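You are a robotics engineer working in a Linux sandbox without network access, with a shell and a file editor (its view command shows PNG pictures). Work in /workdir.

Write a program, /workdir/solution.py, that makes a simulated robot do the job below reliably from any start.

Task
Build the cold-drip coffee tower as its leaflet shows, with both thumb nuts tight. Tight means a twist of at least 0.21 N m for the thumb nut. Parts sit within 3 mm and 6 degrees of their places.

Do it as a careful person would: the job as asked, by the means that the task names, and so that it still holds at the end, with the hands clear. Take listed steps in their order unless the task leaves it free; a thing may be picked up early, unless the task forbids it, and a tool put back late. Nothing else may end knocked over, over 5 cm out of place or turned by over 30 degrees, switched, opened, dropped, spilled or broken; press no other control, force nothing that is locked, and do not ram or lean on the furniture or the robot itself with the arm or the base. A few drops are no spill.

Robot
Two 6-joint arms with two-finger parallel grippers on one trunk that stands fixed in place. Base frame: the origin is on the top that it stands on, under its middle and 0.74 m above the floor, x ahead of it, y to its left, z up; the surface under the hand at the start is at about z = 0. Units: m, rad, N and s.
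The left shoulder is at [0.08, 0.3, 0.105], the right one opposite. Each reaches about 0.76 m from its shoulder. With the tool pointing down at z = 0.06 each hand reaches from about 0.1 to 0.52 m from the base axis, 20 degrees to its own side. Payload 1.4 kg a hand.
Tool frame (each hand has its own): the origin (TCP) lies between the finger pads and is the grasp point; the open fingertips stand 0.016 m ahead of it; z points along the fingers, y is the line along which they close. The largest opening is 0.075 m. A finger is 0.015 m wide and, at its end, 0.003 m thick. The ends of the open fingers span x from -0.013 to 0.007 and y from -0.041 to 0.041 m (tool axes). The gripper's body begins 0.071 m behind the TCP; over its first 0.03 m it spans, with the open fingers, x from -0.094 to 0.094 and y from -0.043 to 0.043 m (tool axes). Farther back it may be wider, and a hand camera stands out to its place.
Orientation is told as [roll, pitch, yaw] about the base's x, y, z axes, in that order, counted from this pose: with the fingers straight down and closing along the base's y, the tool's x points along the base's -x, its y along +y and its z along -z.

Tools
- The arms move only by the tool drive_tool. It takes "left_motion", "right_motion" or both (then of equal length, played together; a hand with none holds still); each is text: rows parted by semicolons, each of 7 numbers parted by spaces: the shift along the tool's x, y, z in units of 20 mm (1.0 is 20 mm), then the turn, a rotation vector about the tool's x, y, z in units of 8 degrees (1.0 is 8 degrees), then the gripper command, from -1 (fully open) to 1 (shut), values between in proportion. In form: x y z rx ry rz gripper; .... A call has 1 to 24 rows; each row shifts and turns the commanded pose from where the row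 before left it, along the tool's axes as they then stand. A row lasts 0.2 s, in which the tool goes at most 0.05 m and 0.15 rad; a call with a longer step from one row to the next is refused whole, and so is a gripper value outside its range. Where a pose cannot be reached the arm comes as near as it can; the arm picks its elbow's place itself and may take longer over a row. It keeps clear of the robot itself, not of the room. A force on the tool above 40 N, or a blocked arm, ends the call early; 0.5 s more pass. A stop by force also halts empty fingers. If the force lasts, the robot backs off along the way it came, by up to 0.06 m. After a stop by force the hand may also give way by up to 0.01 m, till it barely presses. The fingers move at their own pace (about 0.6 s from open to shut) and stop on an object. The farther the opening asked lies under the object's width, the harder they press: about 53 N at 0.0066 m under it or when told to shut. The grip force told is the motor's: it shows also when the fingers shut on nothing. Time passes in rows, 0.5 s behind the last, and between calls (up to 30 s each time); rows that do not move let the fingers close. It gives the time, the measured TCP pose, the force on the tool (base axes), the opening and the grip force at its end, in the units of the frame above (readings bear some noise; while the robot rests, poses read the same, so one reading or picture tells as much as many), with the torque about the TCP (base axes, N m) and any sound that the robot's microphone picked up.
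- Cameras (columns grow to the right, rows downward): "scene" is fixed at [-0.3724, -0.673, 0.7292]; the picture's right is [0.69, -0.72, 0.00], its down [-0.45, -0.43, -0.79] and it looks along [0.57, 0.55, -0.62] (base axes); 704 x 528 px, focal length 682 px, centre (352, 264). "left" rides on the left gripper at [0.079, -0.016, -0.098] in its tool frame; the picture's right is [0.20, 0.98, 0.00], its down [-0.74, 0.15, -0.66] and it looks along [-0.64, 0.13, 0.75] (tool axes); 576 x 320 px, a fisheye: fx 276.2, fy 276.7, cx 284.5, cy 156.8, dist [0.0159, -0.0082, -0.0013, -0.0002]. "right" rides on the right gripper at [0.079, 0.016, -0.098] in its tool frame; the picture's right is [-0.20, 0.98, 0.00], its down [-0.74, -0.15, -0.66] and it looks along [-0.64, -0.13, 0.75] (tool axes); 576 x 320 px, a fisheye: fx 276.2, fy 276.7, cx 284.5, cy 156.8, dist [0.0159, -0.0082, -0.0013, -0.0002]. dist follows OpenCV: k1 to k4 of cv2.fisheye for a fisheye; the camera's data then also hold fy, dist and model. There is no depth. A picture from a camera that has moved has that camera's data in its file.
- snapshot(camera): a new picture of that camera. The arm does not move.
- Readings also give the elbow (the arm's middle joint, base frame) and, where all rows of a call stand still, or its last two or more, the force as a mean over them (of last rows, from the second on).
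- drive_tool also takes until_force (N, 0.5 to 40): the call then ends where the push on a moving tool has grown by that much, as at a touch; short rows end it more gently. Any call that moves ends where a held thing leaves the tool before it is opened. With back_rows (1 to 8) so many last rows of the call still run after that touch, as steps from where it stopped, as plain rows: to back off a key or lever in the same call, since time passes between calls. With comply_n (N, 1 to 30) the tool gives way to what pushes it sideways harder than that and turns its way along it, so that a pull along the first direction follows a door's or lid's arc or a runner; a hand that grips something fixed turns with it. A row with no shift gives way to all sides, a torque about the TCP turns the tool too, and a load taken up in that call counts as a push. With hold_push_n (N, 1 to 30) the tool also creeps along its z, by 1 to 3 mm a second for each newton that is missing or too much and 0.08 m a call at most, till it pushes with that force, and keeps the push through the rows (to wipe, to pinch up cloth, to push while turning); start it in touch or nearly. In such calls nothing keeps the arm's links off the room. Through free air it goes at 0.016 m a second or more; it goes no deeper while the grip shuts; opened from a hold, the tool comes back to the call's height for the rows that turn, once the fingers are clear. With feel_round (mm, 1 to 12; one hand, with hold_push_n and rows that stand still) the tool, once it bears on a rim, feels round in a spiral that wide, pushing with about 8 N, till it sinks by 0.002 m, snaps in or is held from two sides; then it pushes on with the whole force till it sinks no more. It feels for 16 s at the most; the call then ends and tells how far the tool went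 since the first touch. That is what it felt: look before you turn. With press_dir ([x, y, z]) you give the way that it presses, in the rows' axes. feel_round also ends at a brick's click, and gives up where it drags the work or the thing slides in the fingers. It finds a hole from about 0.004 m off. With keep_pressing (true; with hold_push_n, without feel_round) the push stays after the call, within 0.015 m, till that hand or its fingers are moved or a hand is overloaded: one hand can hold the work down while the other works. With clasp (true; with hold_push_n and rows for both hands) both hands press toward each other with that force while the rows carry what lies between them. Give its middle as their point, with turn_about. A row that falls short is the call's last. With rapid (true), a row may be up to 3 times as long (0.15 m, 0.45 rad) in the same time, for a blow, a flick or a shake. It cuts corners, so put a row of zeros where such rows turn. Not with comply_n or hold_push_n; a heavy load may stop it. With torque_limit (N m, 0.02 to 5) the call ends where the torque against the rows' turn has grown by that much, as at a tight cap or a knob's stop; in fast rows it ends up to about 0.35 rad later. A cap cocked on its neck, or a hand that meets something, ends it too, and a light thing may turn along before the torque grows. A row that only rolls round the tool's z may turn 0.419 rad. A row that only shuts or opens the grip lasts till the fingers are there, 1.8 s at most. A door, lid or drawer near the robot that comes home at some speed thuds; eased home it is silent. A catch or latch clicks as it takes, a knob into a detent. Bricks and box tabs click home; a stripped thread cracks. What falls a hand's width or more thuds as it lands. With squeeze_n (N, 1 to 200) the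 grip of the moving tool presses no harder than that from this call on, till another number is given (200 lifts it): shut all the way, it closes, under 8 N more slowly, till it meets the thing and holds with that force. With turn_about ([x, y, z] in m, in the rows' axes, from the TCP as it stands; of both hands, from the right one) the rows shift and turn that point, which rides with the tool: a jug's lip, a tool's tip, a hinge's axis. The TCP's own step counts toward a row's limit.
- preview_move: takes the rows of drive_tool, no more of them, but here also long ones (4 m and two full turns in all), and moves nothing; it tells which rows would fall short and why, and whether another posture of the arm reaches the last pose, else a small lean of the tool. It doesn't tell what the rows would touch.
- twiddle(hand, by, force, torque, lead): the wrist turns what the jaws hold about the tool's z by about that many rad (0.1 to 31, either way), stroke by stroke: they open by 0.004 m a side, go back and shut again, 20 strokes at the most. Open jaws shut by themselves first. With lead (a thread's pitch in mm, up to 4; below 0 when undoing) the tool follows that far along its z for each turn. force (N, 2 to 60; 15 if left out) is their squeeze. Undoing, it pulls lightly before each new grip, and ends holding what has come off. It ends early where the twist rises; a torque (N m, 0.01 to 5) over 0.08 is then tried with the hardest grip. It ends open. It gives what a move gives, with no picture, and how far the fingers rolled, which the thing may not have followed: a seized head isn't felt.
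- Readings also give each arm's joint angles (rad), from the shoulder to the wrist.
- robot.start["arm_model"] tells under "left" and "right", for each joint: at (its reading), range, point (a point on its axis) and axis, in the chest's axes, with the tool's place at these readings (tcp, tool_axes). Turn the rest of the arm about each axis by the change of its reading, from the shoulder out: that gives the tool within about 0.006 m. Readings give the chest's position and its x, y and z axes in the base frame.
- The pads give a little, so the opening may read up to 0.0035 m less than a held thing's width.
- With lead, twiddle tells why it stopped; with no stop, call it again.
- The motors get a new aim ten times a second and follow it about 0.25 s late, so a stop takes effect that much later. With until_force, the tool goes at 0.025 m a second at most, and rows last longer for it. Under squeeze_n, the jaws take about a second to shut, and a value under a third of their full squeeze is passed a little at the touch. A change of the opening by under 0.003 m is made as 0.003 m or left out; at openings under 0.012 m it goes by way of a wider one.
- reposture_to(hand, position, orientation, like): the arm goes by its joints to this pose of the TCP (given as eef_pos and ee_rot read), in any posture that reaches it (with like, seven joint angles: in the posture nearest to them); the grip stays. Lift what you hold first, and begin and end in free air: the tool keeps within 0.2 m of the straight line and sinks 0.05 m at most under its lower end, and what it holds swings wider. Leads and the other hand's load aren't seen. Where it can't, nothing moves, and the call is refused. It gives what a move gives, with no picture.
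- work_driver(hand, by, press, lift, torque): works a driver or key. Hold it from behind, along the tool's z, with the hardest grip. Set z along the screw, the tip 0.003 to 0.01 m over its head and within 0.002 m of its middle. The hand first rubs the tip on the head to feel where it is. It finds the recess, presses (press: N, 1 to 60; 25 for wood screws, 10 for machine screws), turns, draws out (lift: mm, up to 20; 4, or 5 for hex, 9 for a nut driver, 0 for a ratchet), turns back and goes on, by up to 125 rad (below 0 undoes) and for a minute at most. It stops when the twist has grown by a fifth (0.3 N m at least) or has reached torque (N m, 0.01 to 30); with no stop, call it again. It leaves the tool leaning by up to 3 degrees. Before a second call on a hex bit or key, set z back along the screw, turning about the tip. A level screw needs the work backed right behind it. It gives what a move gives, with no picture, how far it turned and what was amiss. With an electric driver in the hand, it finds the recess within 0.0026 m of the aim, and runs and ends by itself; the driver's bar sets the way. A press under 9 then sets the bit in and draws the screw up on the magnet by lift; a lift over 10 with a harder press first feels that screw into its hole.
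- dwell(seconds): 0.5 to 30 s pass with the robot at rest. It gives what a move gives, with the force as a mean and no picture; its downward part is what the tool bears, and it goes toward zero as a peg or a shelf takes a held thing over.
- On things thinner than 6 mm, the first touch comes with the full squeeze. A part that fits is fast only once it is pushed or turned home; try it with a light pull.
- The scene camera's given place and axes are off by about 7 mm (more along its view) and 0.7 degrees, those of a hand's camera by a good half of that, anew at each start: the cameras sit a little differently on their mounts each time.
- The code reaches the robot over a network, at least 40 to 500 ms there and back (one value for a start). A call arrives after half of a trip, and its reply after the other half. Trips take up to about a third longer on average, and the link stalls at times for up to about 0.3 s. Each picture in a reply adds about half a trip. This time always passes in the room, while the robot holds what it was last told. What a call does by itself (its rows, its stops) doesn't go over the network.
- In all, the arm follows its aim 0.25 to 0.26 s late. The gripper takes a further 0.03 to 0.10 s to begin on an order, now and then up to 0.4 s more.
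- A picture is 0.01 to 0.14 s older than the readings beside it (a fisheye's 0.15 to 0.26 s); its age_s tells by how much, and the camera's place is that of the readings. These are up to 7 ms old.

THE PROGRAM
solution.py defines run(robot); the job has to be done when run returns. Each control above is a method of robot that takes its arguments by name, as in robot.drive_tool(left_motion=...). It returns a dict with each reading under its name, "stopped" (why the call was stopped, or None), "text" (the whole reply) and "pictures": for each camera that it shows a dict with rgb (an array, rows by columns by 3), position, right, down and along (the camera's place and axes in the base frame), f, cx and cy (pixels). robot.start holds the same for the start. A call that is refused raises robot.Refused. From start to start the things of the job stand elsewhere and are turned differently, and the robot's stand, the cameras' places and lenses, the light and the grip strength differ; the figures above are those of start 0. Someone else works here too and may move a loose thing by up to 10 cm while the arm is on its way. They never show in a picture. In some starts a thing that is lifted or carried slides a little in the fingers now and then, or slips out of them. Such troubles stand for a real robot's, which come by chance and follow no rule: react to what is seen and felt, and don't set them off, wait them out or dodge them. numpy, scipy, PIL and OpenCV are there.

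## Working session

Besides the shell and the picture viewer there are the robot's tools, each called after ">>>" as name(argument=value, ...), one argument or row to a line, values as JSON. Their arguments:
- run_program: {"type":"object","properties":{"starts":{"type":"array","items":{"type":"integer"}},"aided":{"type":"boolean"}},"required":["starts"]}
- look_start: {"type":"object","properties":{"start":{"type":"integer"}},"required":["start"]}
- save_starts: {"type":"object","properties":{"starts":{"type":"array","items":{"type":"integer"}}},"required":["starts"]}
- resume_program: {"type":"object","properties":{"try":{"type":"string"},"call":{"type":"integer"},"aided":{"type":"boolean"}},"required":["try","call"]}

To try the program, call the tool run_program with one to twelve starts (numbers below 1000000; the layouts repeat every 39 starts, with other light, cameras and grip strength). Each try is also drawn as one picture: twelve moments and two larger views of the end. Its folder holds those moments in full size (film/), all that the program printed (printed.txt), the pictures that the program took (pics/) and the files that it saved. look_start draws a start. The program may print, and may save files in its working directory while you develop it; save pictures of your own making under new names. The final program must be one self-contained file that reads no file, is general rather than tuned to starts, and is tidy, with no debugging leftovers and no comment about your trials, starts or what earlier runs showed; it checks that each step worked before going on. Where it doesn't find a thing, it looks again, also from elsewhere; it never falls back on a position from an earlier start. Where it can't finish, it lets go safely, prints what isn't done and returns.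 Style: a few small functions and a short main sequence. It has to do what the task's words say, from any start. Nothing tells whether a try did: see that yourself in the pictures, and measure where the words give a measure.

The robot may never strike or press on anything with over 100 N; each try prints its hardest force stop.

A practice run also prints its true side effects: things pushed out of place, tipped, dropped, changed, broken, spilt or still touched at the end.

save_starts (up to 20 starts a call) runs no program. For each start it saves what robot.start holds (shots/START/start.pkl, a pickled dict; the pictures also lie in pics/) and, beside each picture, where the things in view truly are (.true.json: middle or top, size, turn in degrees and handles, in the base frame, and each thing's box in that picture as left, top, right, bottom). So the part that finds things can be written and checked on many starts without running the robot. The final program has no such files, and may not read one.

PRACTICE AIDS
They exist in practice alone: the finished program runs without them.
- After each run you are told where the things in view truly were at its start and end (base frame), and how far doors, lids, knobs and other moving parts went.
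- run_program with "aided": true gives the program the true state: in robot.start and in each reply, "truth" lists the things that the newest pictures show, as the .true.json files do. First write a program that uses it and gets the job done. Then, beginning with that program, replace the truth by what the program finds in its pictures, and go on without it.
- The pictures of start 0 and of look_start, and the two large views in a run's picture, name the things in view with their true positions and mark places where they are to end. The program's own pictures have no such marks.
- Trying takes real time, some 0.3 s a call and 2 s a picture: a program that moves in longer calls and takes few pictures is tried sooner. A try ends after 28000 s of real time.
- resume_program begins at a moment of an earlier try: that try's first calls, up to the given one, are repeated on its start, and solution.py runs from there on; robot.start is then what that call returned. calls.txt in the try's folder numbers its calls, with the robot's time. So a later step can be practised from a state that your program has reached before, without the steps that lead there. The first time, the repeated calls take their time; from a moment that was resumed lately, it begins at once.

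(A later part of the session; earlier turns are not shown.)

```bash
cd /workdir; ls -la; cat mk.sh; wc -l src/* dev/*; ls runs shots | head -80
```

```text
total 76
drwxr-xr-x  8 agent agent  4096 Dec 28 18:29 .
drwxr-xr-x 22 root  root   4096 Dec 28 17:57 ..
drwxr-xr-x  2 agent agent  4096 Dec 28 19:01 dev
-rwxr-xr-x  1 agent agent   182 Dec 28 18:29 mk.sh
drwxr-xr-x  2 agent agent  4096 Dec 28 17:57 pics
drwxr-xr-x 13 agent agent  4096 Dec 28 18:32 runs
drwxr-xr-x 40 agent agent  4096 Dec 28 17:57 shots
-rw-r--r--  1 agent agent 34545 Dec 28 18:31 solution.py
drwxr-xr-x  2 agent agent  4096 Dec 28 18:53 src
drwxr-xr-x  3 agent agent  4096 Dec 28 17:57 start0
#!/bin/sh
# mk.sh [experiment] : builds solution.py
cd /workdir
if [ -n "$1" ]; then cat src/[a-y]_*.py dev/log.py dev/$1.py > solution.py; else cat src/[a-z]_*.py > solution.py; fi
  226 src/a_geo.py
   44 src/b_shapes.py
  198 src/c_arm.py
  172 src/d_see.py
  115 src/e_fit.py
   81 src/f_rig.py
   67 dev/ba.py
   57 dev/cal0.py
   30 dev/carve.py
   54 dev/dims.py
   16 dev/e1.py
   23 dev/e2.py
   20 dev/e3.py
    2 dev/e4.py
   28 dev/errmodel.py
   24 dev/fake.py
   31 dev/kin.py
   34 dev/log.py
   60 dev/mot0.py
   77 dev/replay.py
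   47 dev/survey_opt.py
   22 dev/view.py
   36 dev/x1.py
 1464 total
runs:
003_start0
004_start0
005_start0
006_start0
007_start35
008_start17
008_start2
008_start22
008_start9
009_start0
009_start35

shots:
0
1
10
11
12
13
14
15
16
17
18
19
2
20
21
22
23
24
25
26
27
28
29
3
31
32
33
34
35
36
37
38
4
5
6
7
8
9
```

```bash
cd /workdir; cat src/a_geo.py src/b_shapes.py
```

```text
"""Builds the cold-drip coffee tower of the leaflet with two arms and their hand cameras.

A survey calibrates the arms and finds the parts. A Kalman filter then keeps the arms' errors and
every pose up to date from the outlines seen in each picture, and each step is planned against
those poses, carried out and checked by eye. Poses are 4 x 4 matrices; units are m, rad and N.
"""
from functools import cached_property, lru_cache

import cv2
import numpy as np
from scipy import ndimage, sparse
from scipy.spatial import ConvexHull
from scipy.spatial.transform import Rotation

MM = 1e-3
DEG = np.pi / 180
norm = np.linalg.norm
inv = np.linalg.inv


class Trouble(Exception):
    """A step did not work."""


# ---------------------------------------------------------------- poses and kinematics

def shift(x=0., y=0., z=0.):
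    offset = np.stack(np.broadcast_arrays(x, y, z), -1)
    pose = np.tile(np.eye(4), offset.shape[:-1] + (1, 1))
    pose[..., :3, 3] = offset
    return pose


def spin(axis, angle):
    pose = np.tile(np.eye(4), np.shape(angle) + (1, 1))
    i, j = (axis + 1) % 3, (axis + 2) % 3
    pose[..., i, i] = pose[..., j, j] = np.cos(angle)
    pose[..., j, i], pose[..., i, j] = np.sin(angle), -np.sin(angle)
    return pose


def nudge(step):
    """The pose of a shift and a rotation vector."""
    pose = shift(*step[:3])
    pose[:3, :3] = Rotation.from_rotvec(step[3:]).as_matrix()
    return pose


def step_of(pose):
    return np.concatenate([pose[..., :3, 3], Rotation.from_matrix(pose[..., :3, :3]).as_rotvec()], -1)


def carry(pose, points):
    return points @ np.swapaxes(pose[..., :3, :3], -1, -2) + pose[..., None, :3, 3]


def unit(vectors):
    return vectors / (norm(vectors, axis=-1, keepdims=True) + 1e-12)


def adjoint(pose):
    """Maps a small step in the pose's own axes to the same motion in the outer frame."""
    turn = pose[:3, :3]
    return np.block([[turn, np.cross(pose[:3, 3], turn.T).T], [np.zeros((3, 3)), turn]])


DOWN = np.diag([-1., 1, -1, 1])
SIDES = {'left': 1, 'right': -1}
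LINKS = [(shift(), 2), (shift(.02), 1), (shift(z=.264), 1), (shift(-.06, 0, .245), 1),
         (shift(z=.074), 0), (shift(), 2)]
TCP = shift(.044, 0, .1663)
LOW = np.array([-2.5, -1.536, .035, -1.536, -1.536, -2.059])
HIGH = np.array([2.5, 2.059, 3.054, 1.536, 1.536, 2.059])


def pointing(heading, tilt):
    """The tool's axes with the fingers leaning from straight down by tilt, toward heading."""
    return spin(2, heading) @ spin(1, -np.asarray(tilt)) @ DOWN


def frames(stand, q):
    """The frames of the six joints and, last, the tool, for an arm on this stand."""
    chain = [stand]
    for (link, axis), angle in zip(LINKS, np.moveaxis(q, -1, 0)):
        chain.append(chain[-1] @ link @ spin(axis, angle))
    return chain[1:] + [chain[-1] @ TCP]


def solve(stand, pose):
    """The joint angles of a tool pose; nan where it is too far away."""
    pose = inv(stand) @ pose
    x, y, z = np.moveaxis((pose @ inv(TCP))[..., :3, 3], -1, 0)
    swing = np.arctan2(y, x)
    wrist = spin(2, -swing) @ pose
    pitch = np.arctan2(wrist[..., 0, 2], wrist[..., 2, 2]) % (2 * np.pi)
    out, up = np.hypot(x, y) - .02 - .074 * np.sin(pitch), z - .074 * np.cos(pitch)
    upper, fore = .264, np.hypot(.06, .245)
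    cosine = (out ** 2 + up ** 2 - upper ** 2 - fore ** 2) / (2 * upper * fore)
    bend = np.arccos(np.where(abs(cosine) < 1, cosine, np.nan))
    shoulder = np.arctan2(out, up) - np.arctan2(fore * np.sin(bend), upper + fore * cosine)
    elbow = bend + np.arctan2(.06, .245)
    return np.stack([swing, shoulder, elbow, pitch - shoulder - elbow,
                     -np.arcsin(np.clip(wrist[..., 1, 2], -1, 1)),
                     np.arctan2(wrist[..., 1, 0], wrist[..., 1, 1])], -1)


def twists(stand, q):
    """The motion in the base frame for a unit turn of each joint, as columns."""
    return np.stack([adjoint(frame)[:, 3 + axis] for frame, (_, axis) in zip(frames(stand, q), LINKS)], 1)


# ---------------------------------------------------------------- shapes

def span(a, b, c):
    """Where a t^2 + 2 b t + c is negative."""
    root = np.sqrt(np.where(b * b > a * c, b * b - a * c, np.nan))
    return (-b - root) / a, (-b + root) / a


class Solid:
    """A simple body with a colour and points all over its surface."""

    @cached_property
    def ball(self):
        centre = (self.points.min(0) + self.points.max(0)) / 2
        return centre, 1.03 * norm(self.points - centre, axis=1).max()


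class Round(Solid):
    """A cylinder along z with an optional bore, given in mm."""

    def __init__(self, colour, radius, low, high, bore=0., x=0.):
        self.colour = colour
        self.radius, self.low, self.high, self.bore, self.x = np.array([radius, low, high, bore, x]) * MM
        levels = np.linspace(self.low, self.high, 2 + int((high - low) / 8))
        self.points = np.vstack([self.circle(self.radius, z, 8 * MM)[0] for z in levels])

    def circle(self, radius, z, gap):
        angle = np.linspace(0, 2 * np.pi, 4 * max(2, int(1.6 * radius / gap)), endpoint=False)
        cos, sin = np.cos(angle), np.sin(angle)
        return np.c_[self.x + radius * cos, radius * sin, z + 0 * cos], np.c_[-sin, cos, 0 * cos]

    def distance(self, points):
        out = np.hypot(points[:, 0] - self.x, points[:, 1])
        side = np.maximum(out - self.radius, self.bore - out if self.bore else -1)
        end = np.maximum(self.low - points[:, 2], points[:, 2] - self.high)
        return np.where((side > 0) & (end > 0), np.hypot(side, end), np.maximum(side, end))

    def hit(self, eye, rays):
        flat = eye[:2] - [self.x, 0]
        a, b, c = (rays[:, :2] ** 2).sum(1) + 1e-12, rays[:, :2] @ flat, flat @ flat
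        ends = (np.array([[self.low], [self.high]]) - eye[2]) / (rays[:, 2] + 1e-12)
        near, far = span(a, b, c - self.radius ** 2)
        near, far = np.maximum(near, ends.min(0)), np.minimum(far, ends.max(0))
        if self.bore:
            enter, leave = span(a, b, c - self.bore ** 2)
            near = np.where((enter < near) & (near < leave), leave, near)
        return np.where((near < far) & (near > 0), near, np.inf)

    def edges(self, eye, gap):
        """Points and directions of the rims and of the sides as seen from the eye."""
        lines = [self.circle(r, z, gap) for r in (self.radius, self.bore) if r for z in (self.low, self.high)]
        bearing = np.arctan2(eye[1], eye[0] - self.x)
        half = np.arccos(min(1, self.radius / np.hypot(eye[0] - self.x, eye[1])))
        for angle in bearing - half, bearing + half:
            x, y = self.x + self.radius * np.cos(angle), self.radius * np.sin(angle)
            lines.append(segment(np.array([x, y, self.low]), np.array([x, y, self.high]), gap))
        return lines


def segment(a, b, gap):
    count = 1 + int(norm(b - a) / gap)
    return a + np.outer(np.arange(count) + .5, b - a) / count, np.tile(unit(b - a), (count, 1))


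class Hull(Solid):
    """The convex hull of corners given in mm."""

    def __init__(self, colour, corners):
        self.colour = colour
        hull = ConvexHull(np.array(corners) * MM)
        self.planes = np.unique(hull.equations.round(7), axis=0)
        self.lines = [hull.points[np.intersect1d(hull.simplices[i], hull.simplices[j])]
                      for i, others in enumerate(hull.neighbors) for j in others
                      if i < j and hull.equations[i, :3] @ hull.equations[j, :3] < .999]
        grid = np.mgrid[tuple(slice(a, b, 8 * MM) for a, b in zip(hull.min_bound, hull.max_bound + 8 * MM))]
        grid = grid.reshape(3, -1).T
        heights = grid @ self.planes[:, :3].T + self.planes[:, 3]
        faces = grid - heights.max(1)[:, None] * self.planes[heights.argmax(1), :3]
        faces = faces[(abs(heights.max(1)) < 4.1 * MM) & (self.distance(faces) < 1e-6)]
        self.points = np.vstack([hull.points, faces] + [points for points, _ in self.edges(None, 8 * MM)])

    def distance(self, points):
        return (self.planes[:, :3] @ points.T + self.planes[:, 3:]).max(0)

    def hit(self, eye, rays):
        slope = self.planes[:, :3] @ rays.T + 1e-12
        reach = -(self.planes[:, :3] @ eye + self.planes[:, 3])[:, None] / slope
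        near, far = np.where(slope < 0, reach, -np.inf).max(0), np.where(slope > 0, reach, np.inf).min(0)
        return np.where((near < far) & (near > 0), near, np.inf)

    def edges(self, eye, gap):
        return [segment(a, b, gap) for a, b in self.lines]


def box(colour, xs, ys, zs, bevels=((0, 0, 0),)):
    """A box whose corners are drawn in by each of the bevels."""
    return Hull(colour, [(xs[i] + dx * (1 - 2 * i), ys[j] + dy * (1 - 2 * j), zs[k] + dz * (1 - 2 * k))
                         for i, j, k in np.ndindex(2, 2, 2) for dx, dy, dz in bevels])


class Thing:
    """Solids that move as one. The pose is in the base frame, or in the tool's while an arm holds it."""

    def __init__(self, kind, pose, solids=None):
        self.kind, self.local, self.holder = kind, pose, None
        self.solids = solids or SHAPES[kind]
        self.points = np.vstack([solid.points for solid in self.solids])

    @property
    def pose(self):
        return self.holder.pose @ self.local if self.holder else self.local

    def distance(self, points):
        inside = carry(inv(self.pose), points)
        return np.min([solid.distance(inside) for solid in self.solids], 0)


# Each thing has its origin under its middle, and z along its axis.
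SHAPES = {
    'table': [box('table', (-200, 640), (-700, 700), (-30, 0))],
    'board': [box('blue', (-164, 164), (-429.3, 429.3), (9.9, 10)), box('table', (-165, 165), (-430, 430), (0, 9.9))],
    'base': [box('vague', (-99, 99), (-54.2, 54.2), (0, 7)),
             box('wood', (-100, 100), (-55, 55), (6, 25), 1.5 * (1 - np.eye(3))), Round('vague', 36.5, 24, 28, 30)]
            + [Round('brass', *part, x=x) for x in (-75, 75) for part in ((4, 25, 216.5), (3, 216.5, 219))],
    'carafe': [Round('glass', 29, 0, 66, 27), Round('glass', 27.5, 0, 3), Round('orange', 29.6, 45.5, 59.5, 28.9)],
    'tube': [Round('dark', 9, 0, 80, 4.5)],
    'shelf': [Round('wood', 36, 0, 10, 21.5)] + [box('wood', xs, (-14, 14), (0, 10), 3.5 * np.eye(3)[:2]) for xs in ((-90, -28), (28, 90))],
    'grounds': [Round('glass', 20, 0, 16), Round('glass', 26, 16, 54, 24)],
    'strainer': [Round('steel', 21.5, 0, 3), Round('steel', 21.7, 3, 45.5, 19.5)],
    'flask': [Round('brass', 2.5, 0, 4), Round('brass', 7, 4, 10.5), Round('glass', 20, 10.5, 20.5), Round('glass', 29, 20.5, 78.5, 27)],
    'lid': [Round('wood', 25, 0, 7), Round('wood', 29, 7, 14), Round('brass', 9, 14, 28), Round('brass', 7, 28, 30)],
    'nut': [Round('brass', 8, 0, 4, 4), Round('brass', 13.8, 4, 14, 4)],
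    'leaflet': [box('paper', (-97, 97), (-210, 210), (0, 265))],
    'mast': [Round('dark', 65, 0, 900)],
}


def finger(side, opening):
    """The tip and the root of a finger, from cuts across it: z, least x and thickness."""
    cuts = [(16, -9, 3), (-22, -40, 13), (-60, -94, 27)]
    return [Hull('dark', [(x, side * (opening / 2 + y), z) for z, back, thick in pair
                          for x in (7, back) for y in (0, thick)]) for pair in zip(cuts, cuts[1:])]


@lru_cache(None)
def hand(side, opening):
    """The solids of a gripper in its tool frame, for an opening in mm."""
    eye = -18 * side
    stalk = [(x, y + dy, z + dz) for x, y, z in ((-15, 0, -125), (88, eye, -113)) for dy in (-6, 6) for dz in (-6, 6)]
    return finger(1, opening) + finger(-1, opening) + [
        box('dark', (-96, 9), (-43, 43), (-88, -60)), box('dark', (-97, -17), (-28, 28), (-112, -88)),
        Round('dark', 31, -200, -88, x=-44), Hull('dark', stalk),
        box('dark', (76, 102), (eye - 13, eye + 13), (-124, -98))]


# The links as rods: the joint frame that carries them, their ends and their radius.
LIMBS = [(1, (0, 0, 0), (0, 0, .264), .045), (2, (0, 0, 0), (-.06, 0, .05), .045),
         (2, (-.06, 0, .05), (-.06, 0, .245), .04), (3, (0, 0, 0), (-.05, 0, .07), .04),
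         (3, (-.065, 0, .074), (0, 0, .074), .035)]
```

```bash
cd /workdir; cat src/c_arm.py src/f_rig.py
```

```text
# ---------------------------------------------------------------- the arms

OPEN = .075
DRAG = np.array([8, 11, 18, 16, 15, 15]) * 1e-3
# How far an arm may truly be from its readings: joint offsets, backlash, sag, a slowly changing
# rest, the shift and turn of its stand, and those of the camera on its mount.
SPREAD = np.r_[.02, .02, .03, .04, .04, .04, [.003] * 6, 1e-5, .03, .03, .06, .1, .3,
               [.001] * 6, [.003] * 3, .015, .02, 1e-5, [.003] * 3, [.005] * 3]
WOBBLE, STAND, MOUNT = slice(18, 24), slice(24, 30), slice(30, 36)


class Arm:
    """One arm: its readings, its last command, and what is known of its friction and errors."""

    def __init__(self, name, start):
        self.name, self.side = name, SIDES[name]
        self.plan = shift(.06, .3 * self.side, .105)
        self.errors, self.held, self.opening, self.aim = np.zeros(len(SPREAD)), None, OPEN, None
        self.leads, self.gains = np.array([-DRAG, DRAG]), np.ones(3, np.float32)
        self.read(start)
        picture = start['pictures'][name]
        camera = shift(*picture['position'])
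        camera[:3, :3] = Rotation.from_matrix(np.c_[picture['right'], picture['down'], picture['along']]).as_matrix()
        self.mount = inv(self.pose) @ camera

    def read(self, reply):
        told = shift(*reply[self.name + '_eef_pos'])
        told[:3, :3] = Rotation.from_euler('xyz', reply[self.name + '_ee_rot']).as_matrix()
        self.reading = solve(self.plan, told @ DOWN)
        self.aim = self.reading if self.aim is None else self.aim
        self.width = reply[self.name + '_gripper_width']
        self.torque = np.array(reply[self.name + '_wrist_torque'])
        self.correct()

    def error_map(self, q, lead):
        """The joints' errors for a unit of each of the arm's error terms."""
        motion = twists(self.plan, q)
        centre = carry(frames(self.plan, q)[-1], np.array([[-.04, 0, -.1]]))[0]
        weight = -(motion[2] + np.cross(motion[3:].T, centre)[:, 2])
        return np.hstack([np.eye(6), np.diag(-np.tanh(lead / .004)), np.diag(weight), np.eye(6)])

    def correct(self):
        """Works out the true joint angles and tool pose from the readings."""
        self.map = self.error_map(self.reading, self.aim - self.reading)
        self.q = self.reading + self.map @ self.errors[:WOBBLE.stop]
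        self.stand = self.plan @ nudge(self.errors[STAND])
        self.pose = frames(self.stand, self.q)[-1]

    @property
    def camera(self):
        """The camera's pose in the tool frame."""
        return self.mount @ nudge(self.errors[MOUNT])

    def slack(self, q):
        """How far true joint angles are inside their ranges; -1 where there are none."""
        q = q - self.errors[:6]
        return np.nan_to_num(np.minimum(q - LOW, HIGH - q).min(-1), nan=-1)

    def aims(self, path):
        """The commands that take the joints along a true path in spite of their friction."""
        lead, last, out = self.aim - self.reading, self.q, [self.aim]
        for q in path:
            lead, last = np.clip(lead + 10 * (q - last), *self.leads), q
            aim = np.clip(q + lead - self.error_map(q, lead) @ self.errors[:WOBBLE.stop], LOW + .003, HIGH - .003)
            step = step_of(inv(frames(self.plan, out[-1])[-1]) @ frames(self.plan, aim)[-1])
            out.extend(np.linspace(out[-1], aim, 2 + int(max(norm(step[:3]) / .048, norm(step[3:]) / .145)))[1:])
        return out[1:]

    def learn(self, way):
        """Takes the friction that the last free move showed into the next ones."""
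        lead = self.aim - self.reading
        for row, sign in enumerate((-1, 1)):
            moved = (way * sign > .008) & (abs(lead - sign * DRAG) < .025)
            self.leads[row, moved] += .8 * (lead - self.leads[row])[moved]

    def rows(self, aims):
        """The text of drive_tool for these commands, which become the arm's last."""
        poses = frames(self.plan, np.array([self.aim] + list(aims)))[-1]
        steps = step_of(inv(poses[:-1]) @ poses[1:]) / np.repeat([.02, 8 * DEG], 3)
        self.aim = aims[-1]
        return '; '.join(' '.join('%.6f' % value for value in [*step, 1 - 2 * self.opening / OPEN]) for step in steps)

    def things(self):
        """The arm's links and gripper as things in the way."""
        chain, out = frames(self.stand, self.q), [Thing('hand', self.pose, hand(self.side, round(self.width / MM)))]
        for joint, a, b, radius in LIMBS:
            pose = shift(*a)
            pose[:3, :3] = Rotation.align_vectors([np.subtract(b, a)], [[0, 0, 1]])[0].as_matrix()
            length = norm(np.subtract(b, a)) / MM
            out.append(Thing('link', chain[joint] @ pose, [Round('dark', radius / MM, -25, length + 25)]))
        return out


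def paced(path, pace=1.):
    """Samples a dense joint path at the rate of rows, easing in and out."""
    poses = frames(shift(), path)[-1]
    steps = step_of(inv(poses[:-1]) @ poses[1:])
    cost = np.max([norm(steps[:, :3], axis=1) / .04, norm(steps[:, 3:], axis=1) / .11,
                   abs(np.diff(path, axis=0)).max(1) / .16], 0)
    along = np.r_[0, np.cumsum(cost / pace + 1e-9)]
    beat = np.arange(int(along[-1]) + 4)
    speed = np.minimum(np.minimum((beat + 1) / 3, ((len(beat) - beat) / 4) ** 2), 1)
    marks = np.cumsum(speed) / speed.sum() * along[-1]
    return np.stack([np.interp(marks, along, joint) for joint in path.T], 1)


def between(a, b, gap=.03):
    return np.linspace(a, b, 2 + int(abs(b - a).max() / gap))


def straight(arm, start, end, gap=.004):
    """The joint path of a straight move of the tool."""
    step = step_of(inv(start) @ end)
    count = 2 + int(max(norm(step[:3]), .1 * norm(step[3:])) / gap)
    return solve(arm.stand, np.array([start @ nudge(step * part) for part in np.linspace(0, 1, count)]))


# ---------------------------------------------------------------- keeping clear

class Space:
    """Tells how far an arm, with a given opening and load, stays from everything else."""
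    FAR = .03

    def __init__(self, arm, things, opening, load=()):
        self.arm = arm
        self.solids = []
        for thing in things:
            for solid in thing.solids:
                points = carry(thing.pose, solid.points)
                self.solids.append((solid, inv(thing.pose), points.min(0) - self.FAR, points.max(0) + self.FAR))
        points = np.vstack([solid.points for solid in hand(arm.side, round(opening / MM))] + list(load))
        self.points = points[np.unique((points / .004).round(), axis=0, return_index=True)[1]]
        self.balls = [(joint, np.linspace(a, b, 2 + int(norm(np.subtract(b, a)) / .03)), radius)
                      for joint, a, b, radius in LIMBS]

    def room(self, points, radius=0.):
        """The least distance of each set of points from the things."""
        flat = points.reshape(-1, 3)
        columns, least = flat.T.copy(), np.minimum(flat[:, 2], self.FAR + radius)
        lowest, highest = columns.min(1) - radius, columns.max(1) + radius
        for solid, into, low, high in self.solids:
            if (lowest < high).all() and (highest > low).all():
                near = np.flatnonzero(((columns > low[:, None] - radius) & (columns < high[:, None] + radius)).all(0))
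                least[near] = np.minimum(least[near], solid.distance(carry(into, flat[near])))
        return least.reshape(points.shape[:-1]).min(-1) - radius

    def __call__(self, q):
        q = np.reshape(q, (-1, 6))
        out = np.full(len(q), -1.)
        able = np.flatnonzero(self.arm.slack(q) > .015)
        for part in (able[i:i + 40] for i in range(0, len(able), 40)):
            chain = frames(self.arm.stand, q[part])
            points = carry(chain[-1], self.points)
            links = [self.room(carry(chain[joint], centres), radius) for joint, centres, radius in self.balls]
            x, y, z = np.moveaxis(carry(inv(chain[1]), points[:, ::5]), -1, 0)
            own = np.sqrt(x ** 2 + y ** 2 + (z - np.clip(z, -.02, .27)) ** 2).min(1) - .06
            foot = np.sqrt(((points[:, ::5] - [.06, .3 * self.arm.side, .04]) ** 2).sum(-1)).min(1) - .075
            out[part] = np.min([self.room(points), own, foot] + links, 0)
        return out


def route(space, start, goal, rng):
    """Corners of a clear joint path, by growing a tree from either end."""
    ends = np.array([start, goal])
    rooms = space(ends)

    def clear(a, b):
        path = between(a, b, .025)
        away = abs(path[:, None] - ends).max(-1)
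        need = np.minimum((np.minimum(rooms, .004) - .001 + .06 * away).min(1), .016)
        return all((space(path[i::4]) >= need[i::4]).all() for i in range(min(4, len(path))))

    def branch(tree, q):
        node = min(tree, key=lambda node: norm(node[-1] - q))
        return node + [q] if clear(node[-1], q) else None

    trees = [[[start]], [[goal]]]
    path = [start, goal] if clear(start, goal) else None
    for attempt in range(1500):
        if path:
            break
        grown, other = trees[attempt % 2], trees[1 - attempt % 2]
        node = grown[rng.integers(len(grown))][-1]
        lifted = solve(space.arm.stand, shift(*rng.normal([0, 0, .07], .04)) @ frames(space.arm.stand, node)[-1])
        q = lifted if attempt % 3 == 0 else node + rng.normal([0, -.2, -.2, 0, 0, 0], .3) * rng.uniform(.2, 1.5)
        limb = space(q)[0] > .005 and branch(grown, q)
        if limb:
            grown.append(limb)
            rest = branch(other, q)
            path = rest and (limb + rest[-2::-1])[::1 - 2 * (attempt % 2)]
    if not path:
        raise Trouble('no clear way for the %s arm' % space.arm.name)
    corners = [0]
    while corners[-1] < len(path) - 1:
        corners.append(next(j for j in range(len(path) - 1, 0, -1) if j == corners[-1] + 1 or clear(path[corners[-1]], path[j])))
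    return [path[i] for i in corners]


# ---------------------------------------------------------------- the robot

# Joint angles of the left arm, mirrored for the right, from which the cameras cover the table.
SURVEY = np.array([
    [0, -.09, 1.25, 1.36, 0, 0], [-.6, -.3, 1.45, 1.35, -.1, -.8], [-.73, -.66, 1.79, 1.21, -.36, -1.61],
    [-.09, -.31, 1.66, 1.24, .46, -1.9], [.55, -.85, 1.98, 1.3, .57, -1.9], [1.18, -.52, 1.82, 1.4, .63, -1.9],
    [.7, -.23, 1.48, 1.47, .83, -1.9], [.7, -.45, 1.5, 1.4, .35, .1], [1.03, -.25, 1.47, 1.21, .2, 1.9],
    [.15, .11, 1.41, 1.47, -.77, 1.78], [-.06, -.61, 1.83, 1.27, -.7, 1.86], [-.89, -.71, 1.95, 1.43, -.69, 1.9],
    [-.99, -.33, 1.66, 1.47, -.61, 1.9], [-.47, -.27, 1.45, 1.35, -.07, .97]])


def mirrored(arm, q):
    return q * [arm.side, 1, 1, 1, arm.side, arm.side]


class Rig:
    """The robot and what it knows of the things around it."""

    def __init__(self, robot):
        self.robot, self.rng = robot, np.random.default_rng(0)
        self.arms = [Arm(name, robot.start) for name in SIDES]
        self.things = []
        self.fixed = [Thing('mast', spin(1, -.2))]

    def other(self, arm):
        return self.arms[arm is self.arms[0]]

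    def call(self, control, **arguments):
        reply = getattr(self.robot, control)(**arguments)
        for arm in self.arms:
            arm.read(reply)
        return reply

    def drive(self, aims, **options):
        """Plays commands, given for each arm that moves."""
        length = max(map(len, aims.values()))
        for i in range(0, length, 24):
            rows = {arm.name + '_motion': arm.rows((list(each) + [each[-1]] * (length - len(each)))[i:i + 24])
                    for arm, each in aims.items()}
            reply = self.call('drive_tool', **rows, **options)
            if reply['stopped'] or any('out of reach' in key for key in reply):
                raise Trouble('the arm was stopped')

    def follow(self, arm, path, pace=1., free=True):
        """Takes an arm along a dense joint path."""
        path = paced(path, pace)
        self.drive({arm: arm.aims([*path, path[-1]])})
        if free:
            arm.learn(path[-1] - path[max(-5, -len(path))])

    def space(self, arm, opening=None, skip=()):
        things = [thing for thing in self.things if thing not in skip and thing is not arm.held]
        load = [carry(arm.held.local, arm.held.points)] if arm.held else []
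        return Space(arm, things + self.fixed + self.other(arm).things(), arm.width if opening is None else opening, load)

    def travel(self, arm, goal, pace=1.):
        corners = route(self.space(arm), arm.q, goal, self.rng)
        for a, b in zip(corners, corners[1:]):
            self.follow(arm, between(a, b), pace)

    def grip(self, arm, opening, **options):
        arm.opening = opening
        self.drive({arm: [arm.aim]}, **options)

    def snap(self, arm):
        return View(arm, self.robot.snapshot(camera=arm.name)['pictures'][arm.name], self.arms)

    def survey(self):
        """Raises both hands and takes pictures from all round."""
        views = []
        for q in [None, *SURVEY]:
            goals = {arm: arm.q - [0, 0, .65, 0, 0, 0] if q is None else mirrored(arm, q) for arm in self.arms}
            paths = {arm: paced(between(arm.q, goal)) for arm, goal in goals.items()}
            self.drive({arm: arm.aims([*path, path[-1]]) for arm, path in paths.items()})
            for arm in self.arms:
                arm.opening = .004
                if q is not None:
                    views.append(self.snap(arm))
        return views
```

```bash
cd /workdir; cat src/d_see.py src/e_fit.py
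```

```text
# ---------------------------------------------------------------- pictures

# Each material's mean and spread in red against blue, in greenness and in brightness, all as logarithms.
TINTS = {
    'blue': [(-.42, .028, 4.85), (.05, .016, .3)], 'table': [(.41, .066, 5.), (.08, .02, .3)],
    'wood': [(.5, -.018, 4.25), (.16, .026, .4)], 'brass': [(1.15, .32, 4.35), (.32, .11, .5)],
    'glass': [(-.15, .085, 5.1), (.12, .028, .3)], 'orange': [(.79, .08, 4.85), (.07, .028, .35)],
    'steel': [(-.06, 0, 4.7), (.1, .025, .5)], 'dark': [(-.04, 0, 3.7), (.11, .028, .45)],
    'paper': [(.06, .025, 5.25), (.08, .02, .25)]}
COLOURS = [*TINTS, 'vague']
GAMMA = 2.
BLUE = np.array([100, 128, 152])


def materials(rgb):
    """For each pixel, how likely it shows each material."""
    red, green, blue = np.log(np.moveaxis(rgb, -1, 0) + 8)
    tint = np.array([red - blue, green - (red + blue) / 2, (red + green + blue) / 3])
    likely = np.array([(1 + sum(((value - mean) / spread) ** 2 for value, mean, spread in zip(tint, *each)) / 6) ** -4.5
                       / float(np.prod(each[1])) for each in TINTS.values()])
    return np.moveaxis(likely / (likely.sum(0) + 3), 0, -1)


def balance(views):
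    """The gains that give the board its usual blue in these pictures of one camera."""
    seen = []
    for view in views:
        pixels = np.mgrid[40:536:4, 2:320:4].reshape(2, -1).T
        rays = view.rays(pixels) @ view.pose[:3, :3].T
        ground = view.pose[:3, 3] + rays * (view.pose[2, 3] / np.maximum(-rays[:, 2:], 1e-3))
        rgb = view.rgb[pixels[:, 1], pixels[:, 0]].astype(float)
        seen.append(rgb[(abs(ground[:, :2] - [.32, 0]) < [.2, .6]).all(1) & (rgb[:, 2] > 1.18 * rgb[:, 0] + 4)])
    return np.float32(BLUE / np.median(np.vstack(seen), 0))


class View:
    """A hand camera's picture, with the state of the robot when it was taken."""

    def __init__(self, arm, picture, arms):
        self.arm, self.rgb = arm, picture['rgb']
        self.focal, self.centre = np.array([picture['f'], picture['fy']]), np.array([picture['cx'], picture['cy']])
        self.lens = np.r_[picture['dist'][::-1], 1]
        self.joints = {each: (each.reading, each.map) for each in arms}
        self.limbs = arm.things()[:1] + [thing for each in arms if each is not arm for thing in each.things()]
        self.noise = np.zeros(6)

    @cached_property
    def image(self):
        return cv2.GaussianBlur((self.rgb * self.arm.gains) ** GAMMA, (0, 0), .6)

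    @cached_property
    def materials(self):
        return np.uint8(255 * materials(self.image ** (1 / GAMMA)))

    def inside(self, pixels):
        return (abs(pixels - self.centre) < self.centre - 4).all(-1) & (norm(pixels - self.centre, axis=-1) < 290)

    def tool(self, arm):
        """An arm's tool pose, and its motion for a unit of each of the arm's errors but the mount's."""
        reading, error_map = self.joints[arm]
        q = reading + error_map @ arm.errors[:WOBBLE.stop] + self.noise * (arm is self.arm)
        return frames(arm.stand, q)[-1], np.hstack([twists(arm.stand, q) @ error_map, adjoint(arm.stand)])

    def locate(self):
        """Sets the camera's pose, and gives its motion for a unit of each of the arm's error terms."""
        tool, motion = self.tool(self.arm)
        self.pose, self.limbs[0].local = tool @ self.arm.camera, tool
        return np.hstack([motion, adjoint(self.pose)])

    def pixels(self, points):
        """Where points of the base frame lie in the picture."""
        points = (points - self.pose[:3, 3]) @ self.pose[:3, :3]
        out = np.hypot(points[:, 0], points[:, 1]) + 1e-12
        angle = np.minimum(np.arctan2(out, points[:, 2]), 1.5)
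        return points[:, :2] * (angle * np.polyval(self.lens, angle ** 2) / out)[:, None] * self.focal + self.centre

    def rays(self, pixels):
        """The lines of sight of pixels, in the camera's axes."""
        flat = (pixels - self.centre) / self.focal
        angle = out = norm(flat, axis=1) + 1e-12
        for _ in range(4):
            angle = out / np.polyval(self.lens, angle ** 2)
        return np.c_[flat * (np.sin(angle) / out)[:, None], np.cos(angle)]

    def pose_of(self, thing):
        return self.tool(thing.holder)[0] @ thing.local if thing.holder else thing.local

    def cast(self, things, rays):
        """The distance, thing's number and colour that each ray from the camera meets first."""
        reach, owner, colour = np.full(len(rays), np.inf), np.full(len(rays), -1), np.full(len(rays), -1)
        for number, thing in enumerate(things):
            into = inv(self.pose_of(thing)) @ self.pose
            eye, turned = into[:3, 3], rays @ into[:3, :3].T
            for solid in thing.solids:
                centre, radius = solid.ball
                clear = (centre - eye) @ (centre - eye) - radius ** 2
                near = np.flatnonzero(turned @ (centre - eye) > (clear ** .5 if clear > 0 else -np.inf))
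                if len(near):
                    met = solid.hit(eye, turned[near])
                    first = met < reach[near]
                    near = near[first]
                    reach[near], owner[near], colour[near] = met[first], number, COLOURS.index(solid.colour)
        return reach, owner, colour

    def own_hand(self):
        """The pixels that the camera's own fingers and palm cover."""
        mask = np.zeros(self.rgb.shape[:2], np.uint8)
        for solid in self.limbs[0].solids[:5]:
            spots = self.pixels(carry(self.limbs[0].pose, solid.points))
            cv2.fillConvexPoly(mask, cv2.convexHull(spots.round().astype(np.int32)), 1)
        return mask


def matches(views):
    """Features seen in two pictures: the pictures' numbers and the two lines of sight."""
    sift = cv2.SIFT_create(1200, contrastThreshold=.012, enable_precise_upscale=True)
    features, pairs = [], []
    for view in views:
        free = np.uint8(cv2.dilate(view.own_hand(), np.ones((25, 25))) == 0)
        free[:, :30] = free[:, -35:] = 0
        spots, marks = sift.detectAndCompute(cv2.cvtColor(view.rgb, cv2.COLOR_RGB2GRAY), free)
        features.append((view.rays(np.array([spot.pt for spot in spots])), np.sqrt(marks / marks.sum(1)[:, None])))
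    for i, (rays, marks) in enumerate(features):
        for j, (other_rays, other_marks) in enumerate(features[:i]):
            gaps = 2 - 2 * marks @ other_marks.T
            best, two = gaps.argmin(1), np.partition(gaps, 1, axis=1)
            good = (two[:, 0] < .55 * two[:, 1]) & (gaps.argmin(0)[best] == np.arange(len(best)))
            if good.sum() >= 8:
                pairs.append(np.c_[np.tile([i, j], (good.sum(), 1)), rays[good], other_rays[best[good]]])
    return np.vstack(pairs)


def calibrate(arms, views):
    """Sets the arms' errors so that the lines of sight of matched features meet; gives their covariance."""
    for view in views:
        view.locate()
    pairs = matches(views)
    first, second = pairs[:, :2].T.astype(int)
    size, columns = len(SPREAD), (pairs[:, :2, None].astype(int) * 6 + np.arange(6)).ravel()
    spread = np.r_[SPREAD, SPREAD, np.tile(SPREAD[WOBBLE], len(views))]
    state = np.zeros(len(spread))
    for turn in range(22):
        motion = np.zeros((len(views), 6, len(state)))
        for i, view in enumerate(views):
            own = view.locate()
            motion[i, :, arms.index(view.arm) * size:][:, :size] = own
            motion[i, :, 2 * size + 6 * i:][:, :6] = own[:, WOBBLE]
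        poses = np.array([view.pose for view in views])
        a, b = [(poses[index, :3, :3] @ rays[..., None])[..., 0] for index, rays in ((first, pairs[:, 2:5]), (second, pairs[:, 5:]))]
        from_a, from_b = poses[first, :3, 3], poses[second, :3, 3]
        across_a, across_b = np.cross(from_b - from_a, a), np.cross(b, from_b - from_a)
        scale = norm(np.c_[across_a, across_b], axis=1)
        miss = (across_a * b).sum(1) / scale
        pull = np.cross(a, b) - (miss / scale)[:, None] * (np.cross(a, across_a) + np.cross(across_b, b))
        slope = np.c_[-pull, np.cross(a, across_b) - np.cross(from_a, pull), pull, np.cross(b, across_a) + np.cross(from_b, pull)]
        width = max(.0015, .05 * .75 ** turn)
        weight = 1 / (1 + (miss / width) ** 2) / width
        slope = sparse.csr_matrix(((slope * (weight / scale)[:, None]).ravel(), columns, np.arange(len(miss) + 1) * 12),
                                  (len(miss), 6 * len(views)))
        motion = motion.reshape(-1, len(state))
        information = motion.T @ (slope.T @ slope).toarray() @ motion + np.diag(spread ** -2)
        state -= np.linalg.solve(information, motion.T @ (slope.T @ (miss * weight)) + state / spread ** 2)
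        for arm, errors in zip(arms, state[:2 * size].reshape(2, -1)):
            arm.errors = errors.copy()
            arm.correct()
        for view, noise in zip(views, state[2 * size:].reshape(-1, 6)):
            view.noise = noise
    for view in views:
        view.locate()
    return inv(information)[:2 * size, :2 * size]


# ---------------------------------------------------------------- fitting outlines

class Outline:
    """The edges that things should show in a view, and the edges found near them."""

    def __init__(self, view, things, scene):
        self.view = view
        eye, scene = view.pose[:3, 3], things + [each for each in scene if each not in things] + view.limbs
        lines = []
        for number, thing in enumerate(things):
            pose = view.pose_of(thing)
            gap = max(norm(pose[:3, 3] - eye), .1) * GAPS.get(thing.kind, .012)
            parts = [line for solid in thing.solids for line in solid.edges(carry(inv(pose), eye[None])[0], gap)]
            points, ways = map(np.vstack, zip(*parts))
            lines.append(np.c_[carry(pose, points), ways @ pose[:3, :3].T, np.full(len(points), number)])
        lines = np.vstack(lines)
        lines = lines[view.inside(view.pixels(lines[:, :3]))]
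        self.points, self.owner = lines[:, :3], lines[:, 6].astype(int)
        self.pixels = view.pixels(self.points)
        self.normals = unit(view.pixels(self.points + 1e-5 * lines[:, 3:6]) - self.pixels)[:, ::-1] * [1, -1]
        own, self.colours = self.sides(scene, .2)
        self.expected = np.where(own, self.colours, -1)
        self.keep(own.any(1) & (self.colours[:, 0] != self.colours[:, 1]) & (self.colours.max(1) < len(TINTS)))
        self.keep((self.sides(scene, 1.8)[1] == self.colours).all(1))
        slope = np.stack([((view.pixels(self.points + step) - self.pixels) * self.normals).sum(1)
                          for step in 1e-5 * np.eye(3)], 1) / 1e-5
        self.slope = np.c_[slope, np.cross(self.points, slope)]

    def keep(self, chosen):
        for name, values in vars(self).items():
            if isinstance(values, np.ndarray):
                setattr(self, name, values[chosen])

    def across(self, offsets):
        return self.pixels[:, None] + np.reshape(offsets, (-1, 1)) * self.normals[:, None]

    def sides(self, scene, offset):
        """On either side of each edge point: whether its own thing shows there, and the colour."""
        rays = self.view.rays(self.across([-offset, offset]).reshape(-1, 2)) 
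        _, owner, colour = self.view.cast(scene, rays)
        return owner.reshape(-1, 2) == self.owner[:, None], colour.reshape(-1, 2)

    def search(self, reach):
        """Sets the offsets and strengths of the likeliest edges within reach pixels of each point."""
        offsets = np.arange(-reach - 3, reach + 3.1)
        spots = np.float32(self.across(offsets))
        profile = np.stack([ndimage.map_coordinates(plane, spots.T[::-1], order=1, mode='nearest').T
                            for plane in self.view.image.transpose(2, 0, 1)], -1)
        change = norm(profile[:, 2:] - profile[:, :-2], axis=-1)
        before, here, after = change[:, 1:-3], change[:, 2:-2], change[:, 3:-1]
        profile **= 1 / GAMMA
        contrast = ((profile[:, 4:-2] - profile[:, 2:-4]) ** 2).sum(-1)
        strength = (here > before) * (here >= after) * contrast / (contrast + 12 ** 2) * self.view.inside(spots[:, 3:-3])
        found = offsets[3:-3] + (after - before) / np.maximum(4 * here - 2 * (before + after), 1e-6)
        likely, rows = materials(profile), np.arange(len(profile))
        ends = likely[:, 1:-5], likely[:, 5:-1]
        for side in 0, 1:
            inner, outer = [end[rows, :, self.expected[:, side]] for end in (ends[side], ends[1 - side])]
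            agrees = np.clip(1.5 * (inner - outer) + .3 * inner + .03, 0, 1)
            strength *= np.where(self.expected[:, side, None] >= 0, agrees, 1)
        best = np.argsort(-strength * np.exp(-(offsets[3:-3] / reach) ** 2), axis=1)[:, :4]
        self.found, self.strength = np.take_along_axis(found, best, 1), np.take_along_axis(strength, best, 1)


GAPS = {'board': .04, 'nut': .006, 'leaflet': .04}


def fit(views, things, scene, arms, covariance, seen=None, rounds=3, noise=1.):
    """Moves the things, and the arms' errors, so that the outlines of those seen meet their edges in the views.

    The state holds the errors of each arm, then a small step of each thing. Gives its new covariance
    and, for each thing seen, how many of its edge points were in view and which part of them was found.
    """
    size, seen = len(SPREAD), seen or things
    errors, poses = [arm.errors for arm in arms], [thing.local for thing in things]
    state, prior, doubt = np.zeros(len(covariance)), inv(covariance), covariance
    for turn in range(rounds):
        slopes, outlines = [], []
        for view in views:
            motion = np.zeros((len(seen), 6, len(state)))
            for number, thing in enumerate(seen):
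                motion[number, :, size * len(arms) + 6 * things.index(thing):][:, :6] = adjoint(view.pose_of(thing))
                if thing.holder in arms:
                    motion[number, :, size * arms.index(thing.holder):][:, :MOUNT.start] = view.tool(thing.holder)[1]
            if view.arm in arms:
                motion[:, :, size * arms.index(view.arm):][:, :, :size] -= view.locate()
            outline = Outline(view, seen, scene)
            slope = np.zeros((len(outline.owner), len(state)))
            for number in np.unique(outline.owner):
                slope[outline.owner == number] = outline.slope[outline.owner == number] @ motion[number]
            outline.doubt = np.minimum(np.sqrt((slope @ doubt * slope).sum(1)), 12) * (1 if turn == 0 else 2) + .3 * (rounds - turn)
            outline.search(int(4 + 2.2 * outline.doubt.max(initial=0)))
            slopes.append(slope)
            outlines.append(outline)
        slope, start = np.vstack(slopes), state
        found, strength, widths, owner = [np.concatenate([getattr(outline, name) for outline in outlines])
                                          for name in ('found', 'strength', 'doubt', 'owner')]
        for cooling in 1, 1, .7, .5, .35, .2, .1, 0, 0:
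            width = np.hypot(.7, widths * cooling)[:, None]
            share = strength * np.exp(-((found - (slope @ (state - start))[:, None]) / width) ** 2 / 2)
            trust = share.sum(1) / (share.sum(1) + .15)
            target = (share * found).sum(1) / (share.sum(1) + 1e-12) + slope @ start
            weighted = slope.T * trust / (noise ** 2 + (widths * cooling) ** 2)
            doubt = inv(prior + weighted @ slope)
            state = doubt @ (weighted @ target)
        for arm, old, step in zip(arms, errors, state[:size * len(arms)].reshape(-1, size)):
            arm.errors = old + step
            arm.correct()
        for thing, old, step in zip(things, poses, state[size * len(arms):].reshape(-1, 6)):
            thing.local = old @ nudge(step)
    counts = np.bincount(owner, minlength=len(seen))
    support = np.bincount(owner, trust, len(seen)) / np.maximum(counts, 1)
    return (doubt + doubt.T) / 2, dict(zip(seen, zip(counts, support)))
```

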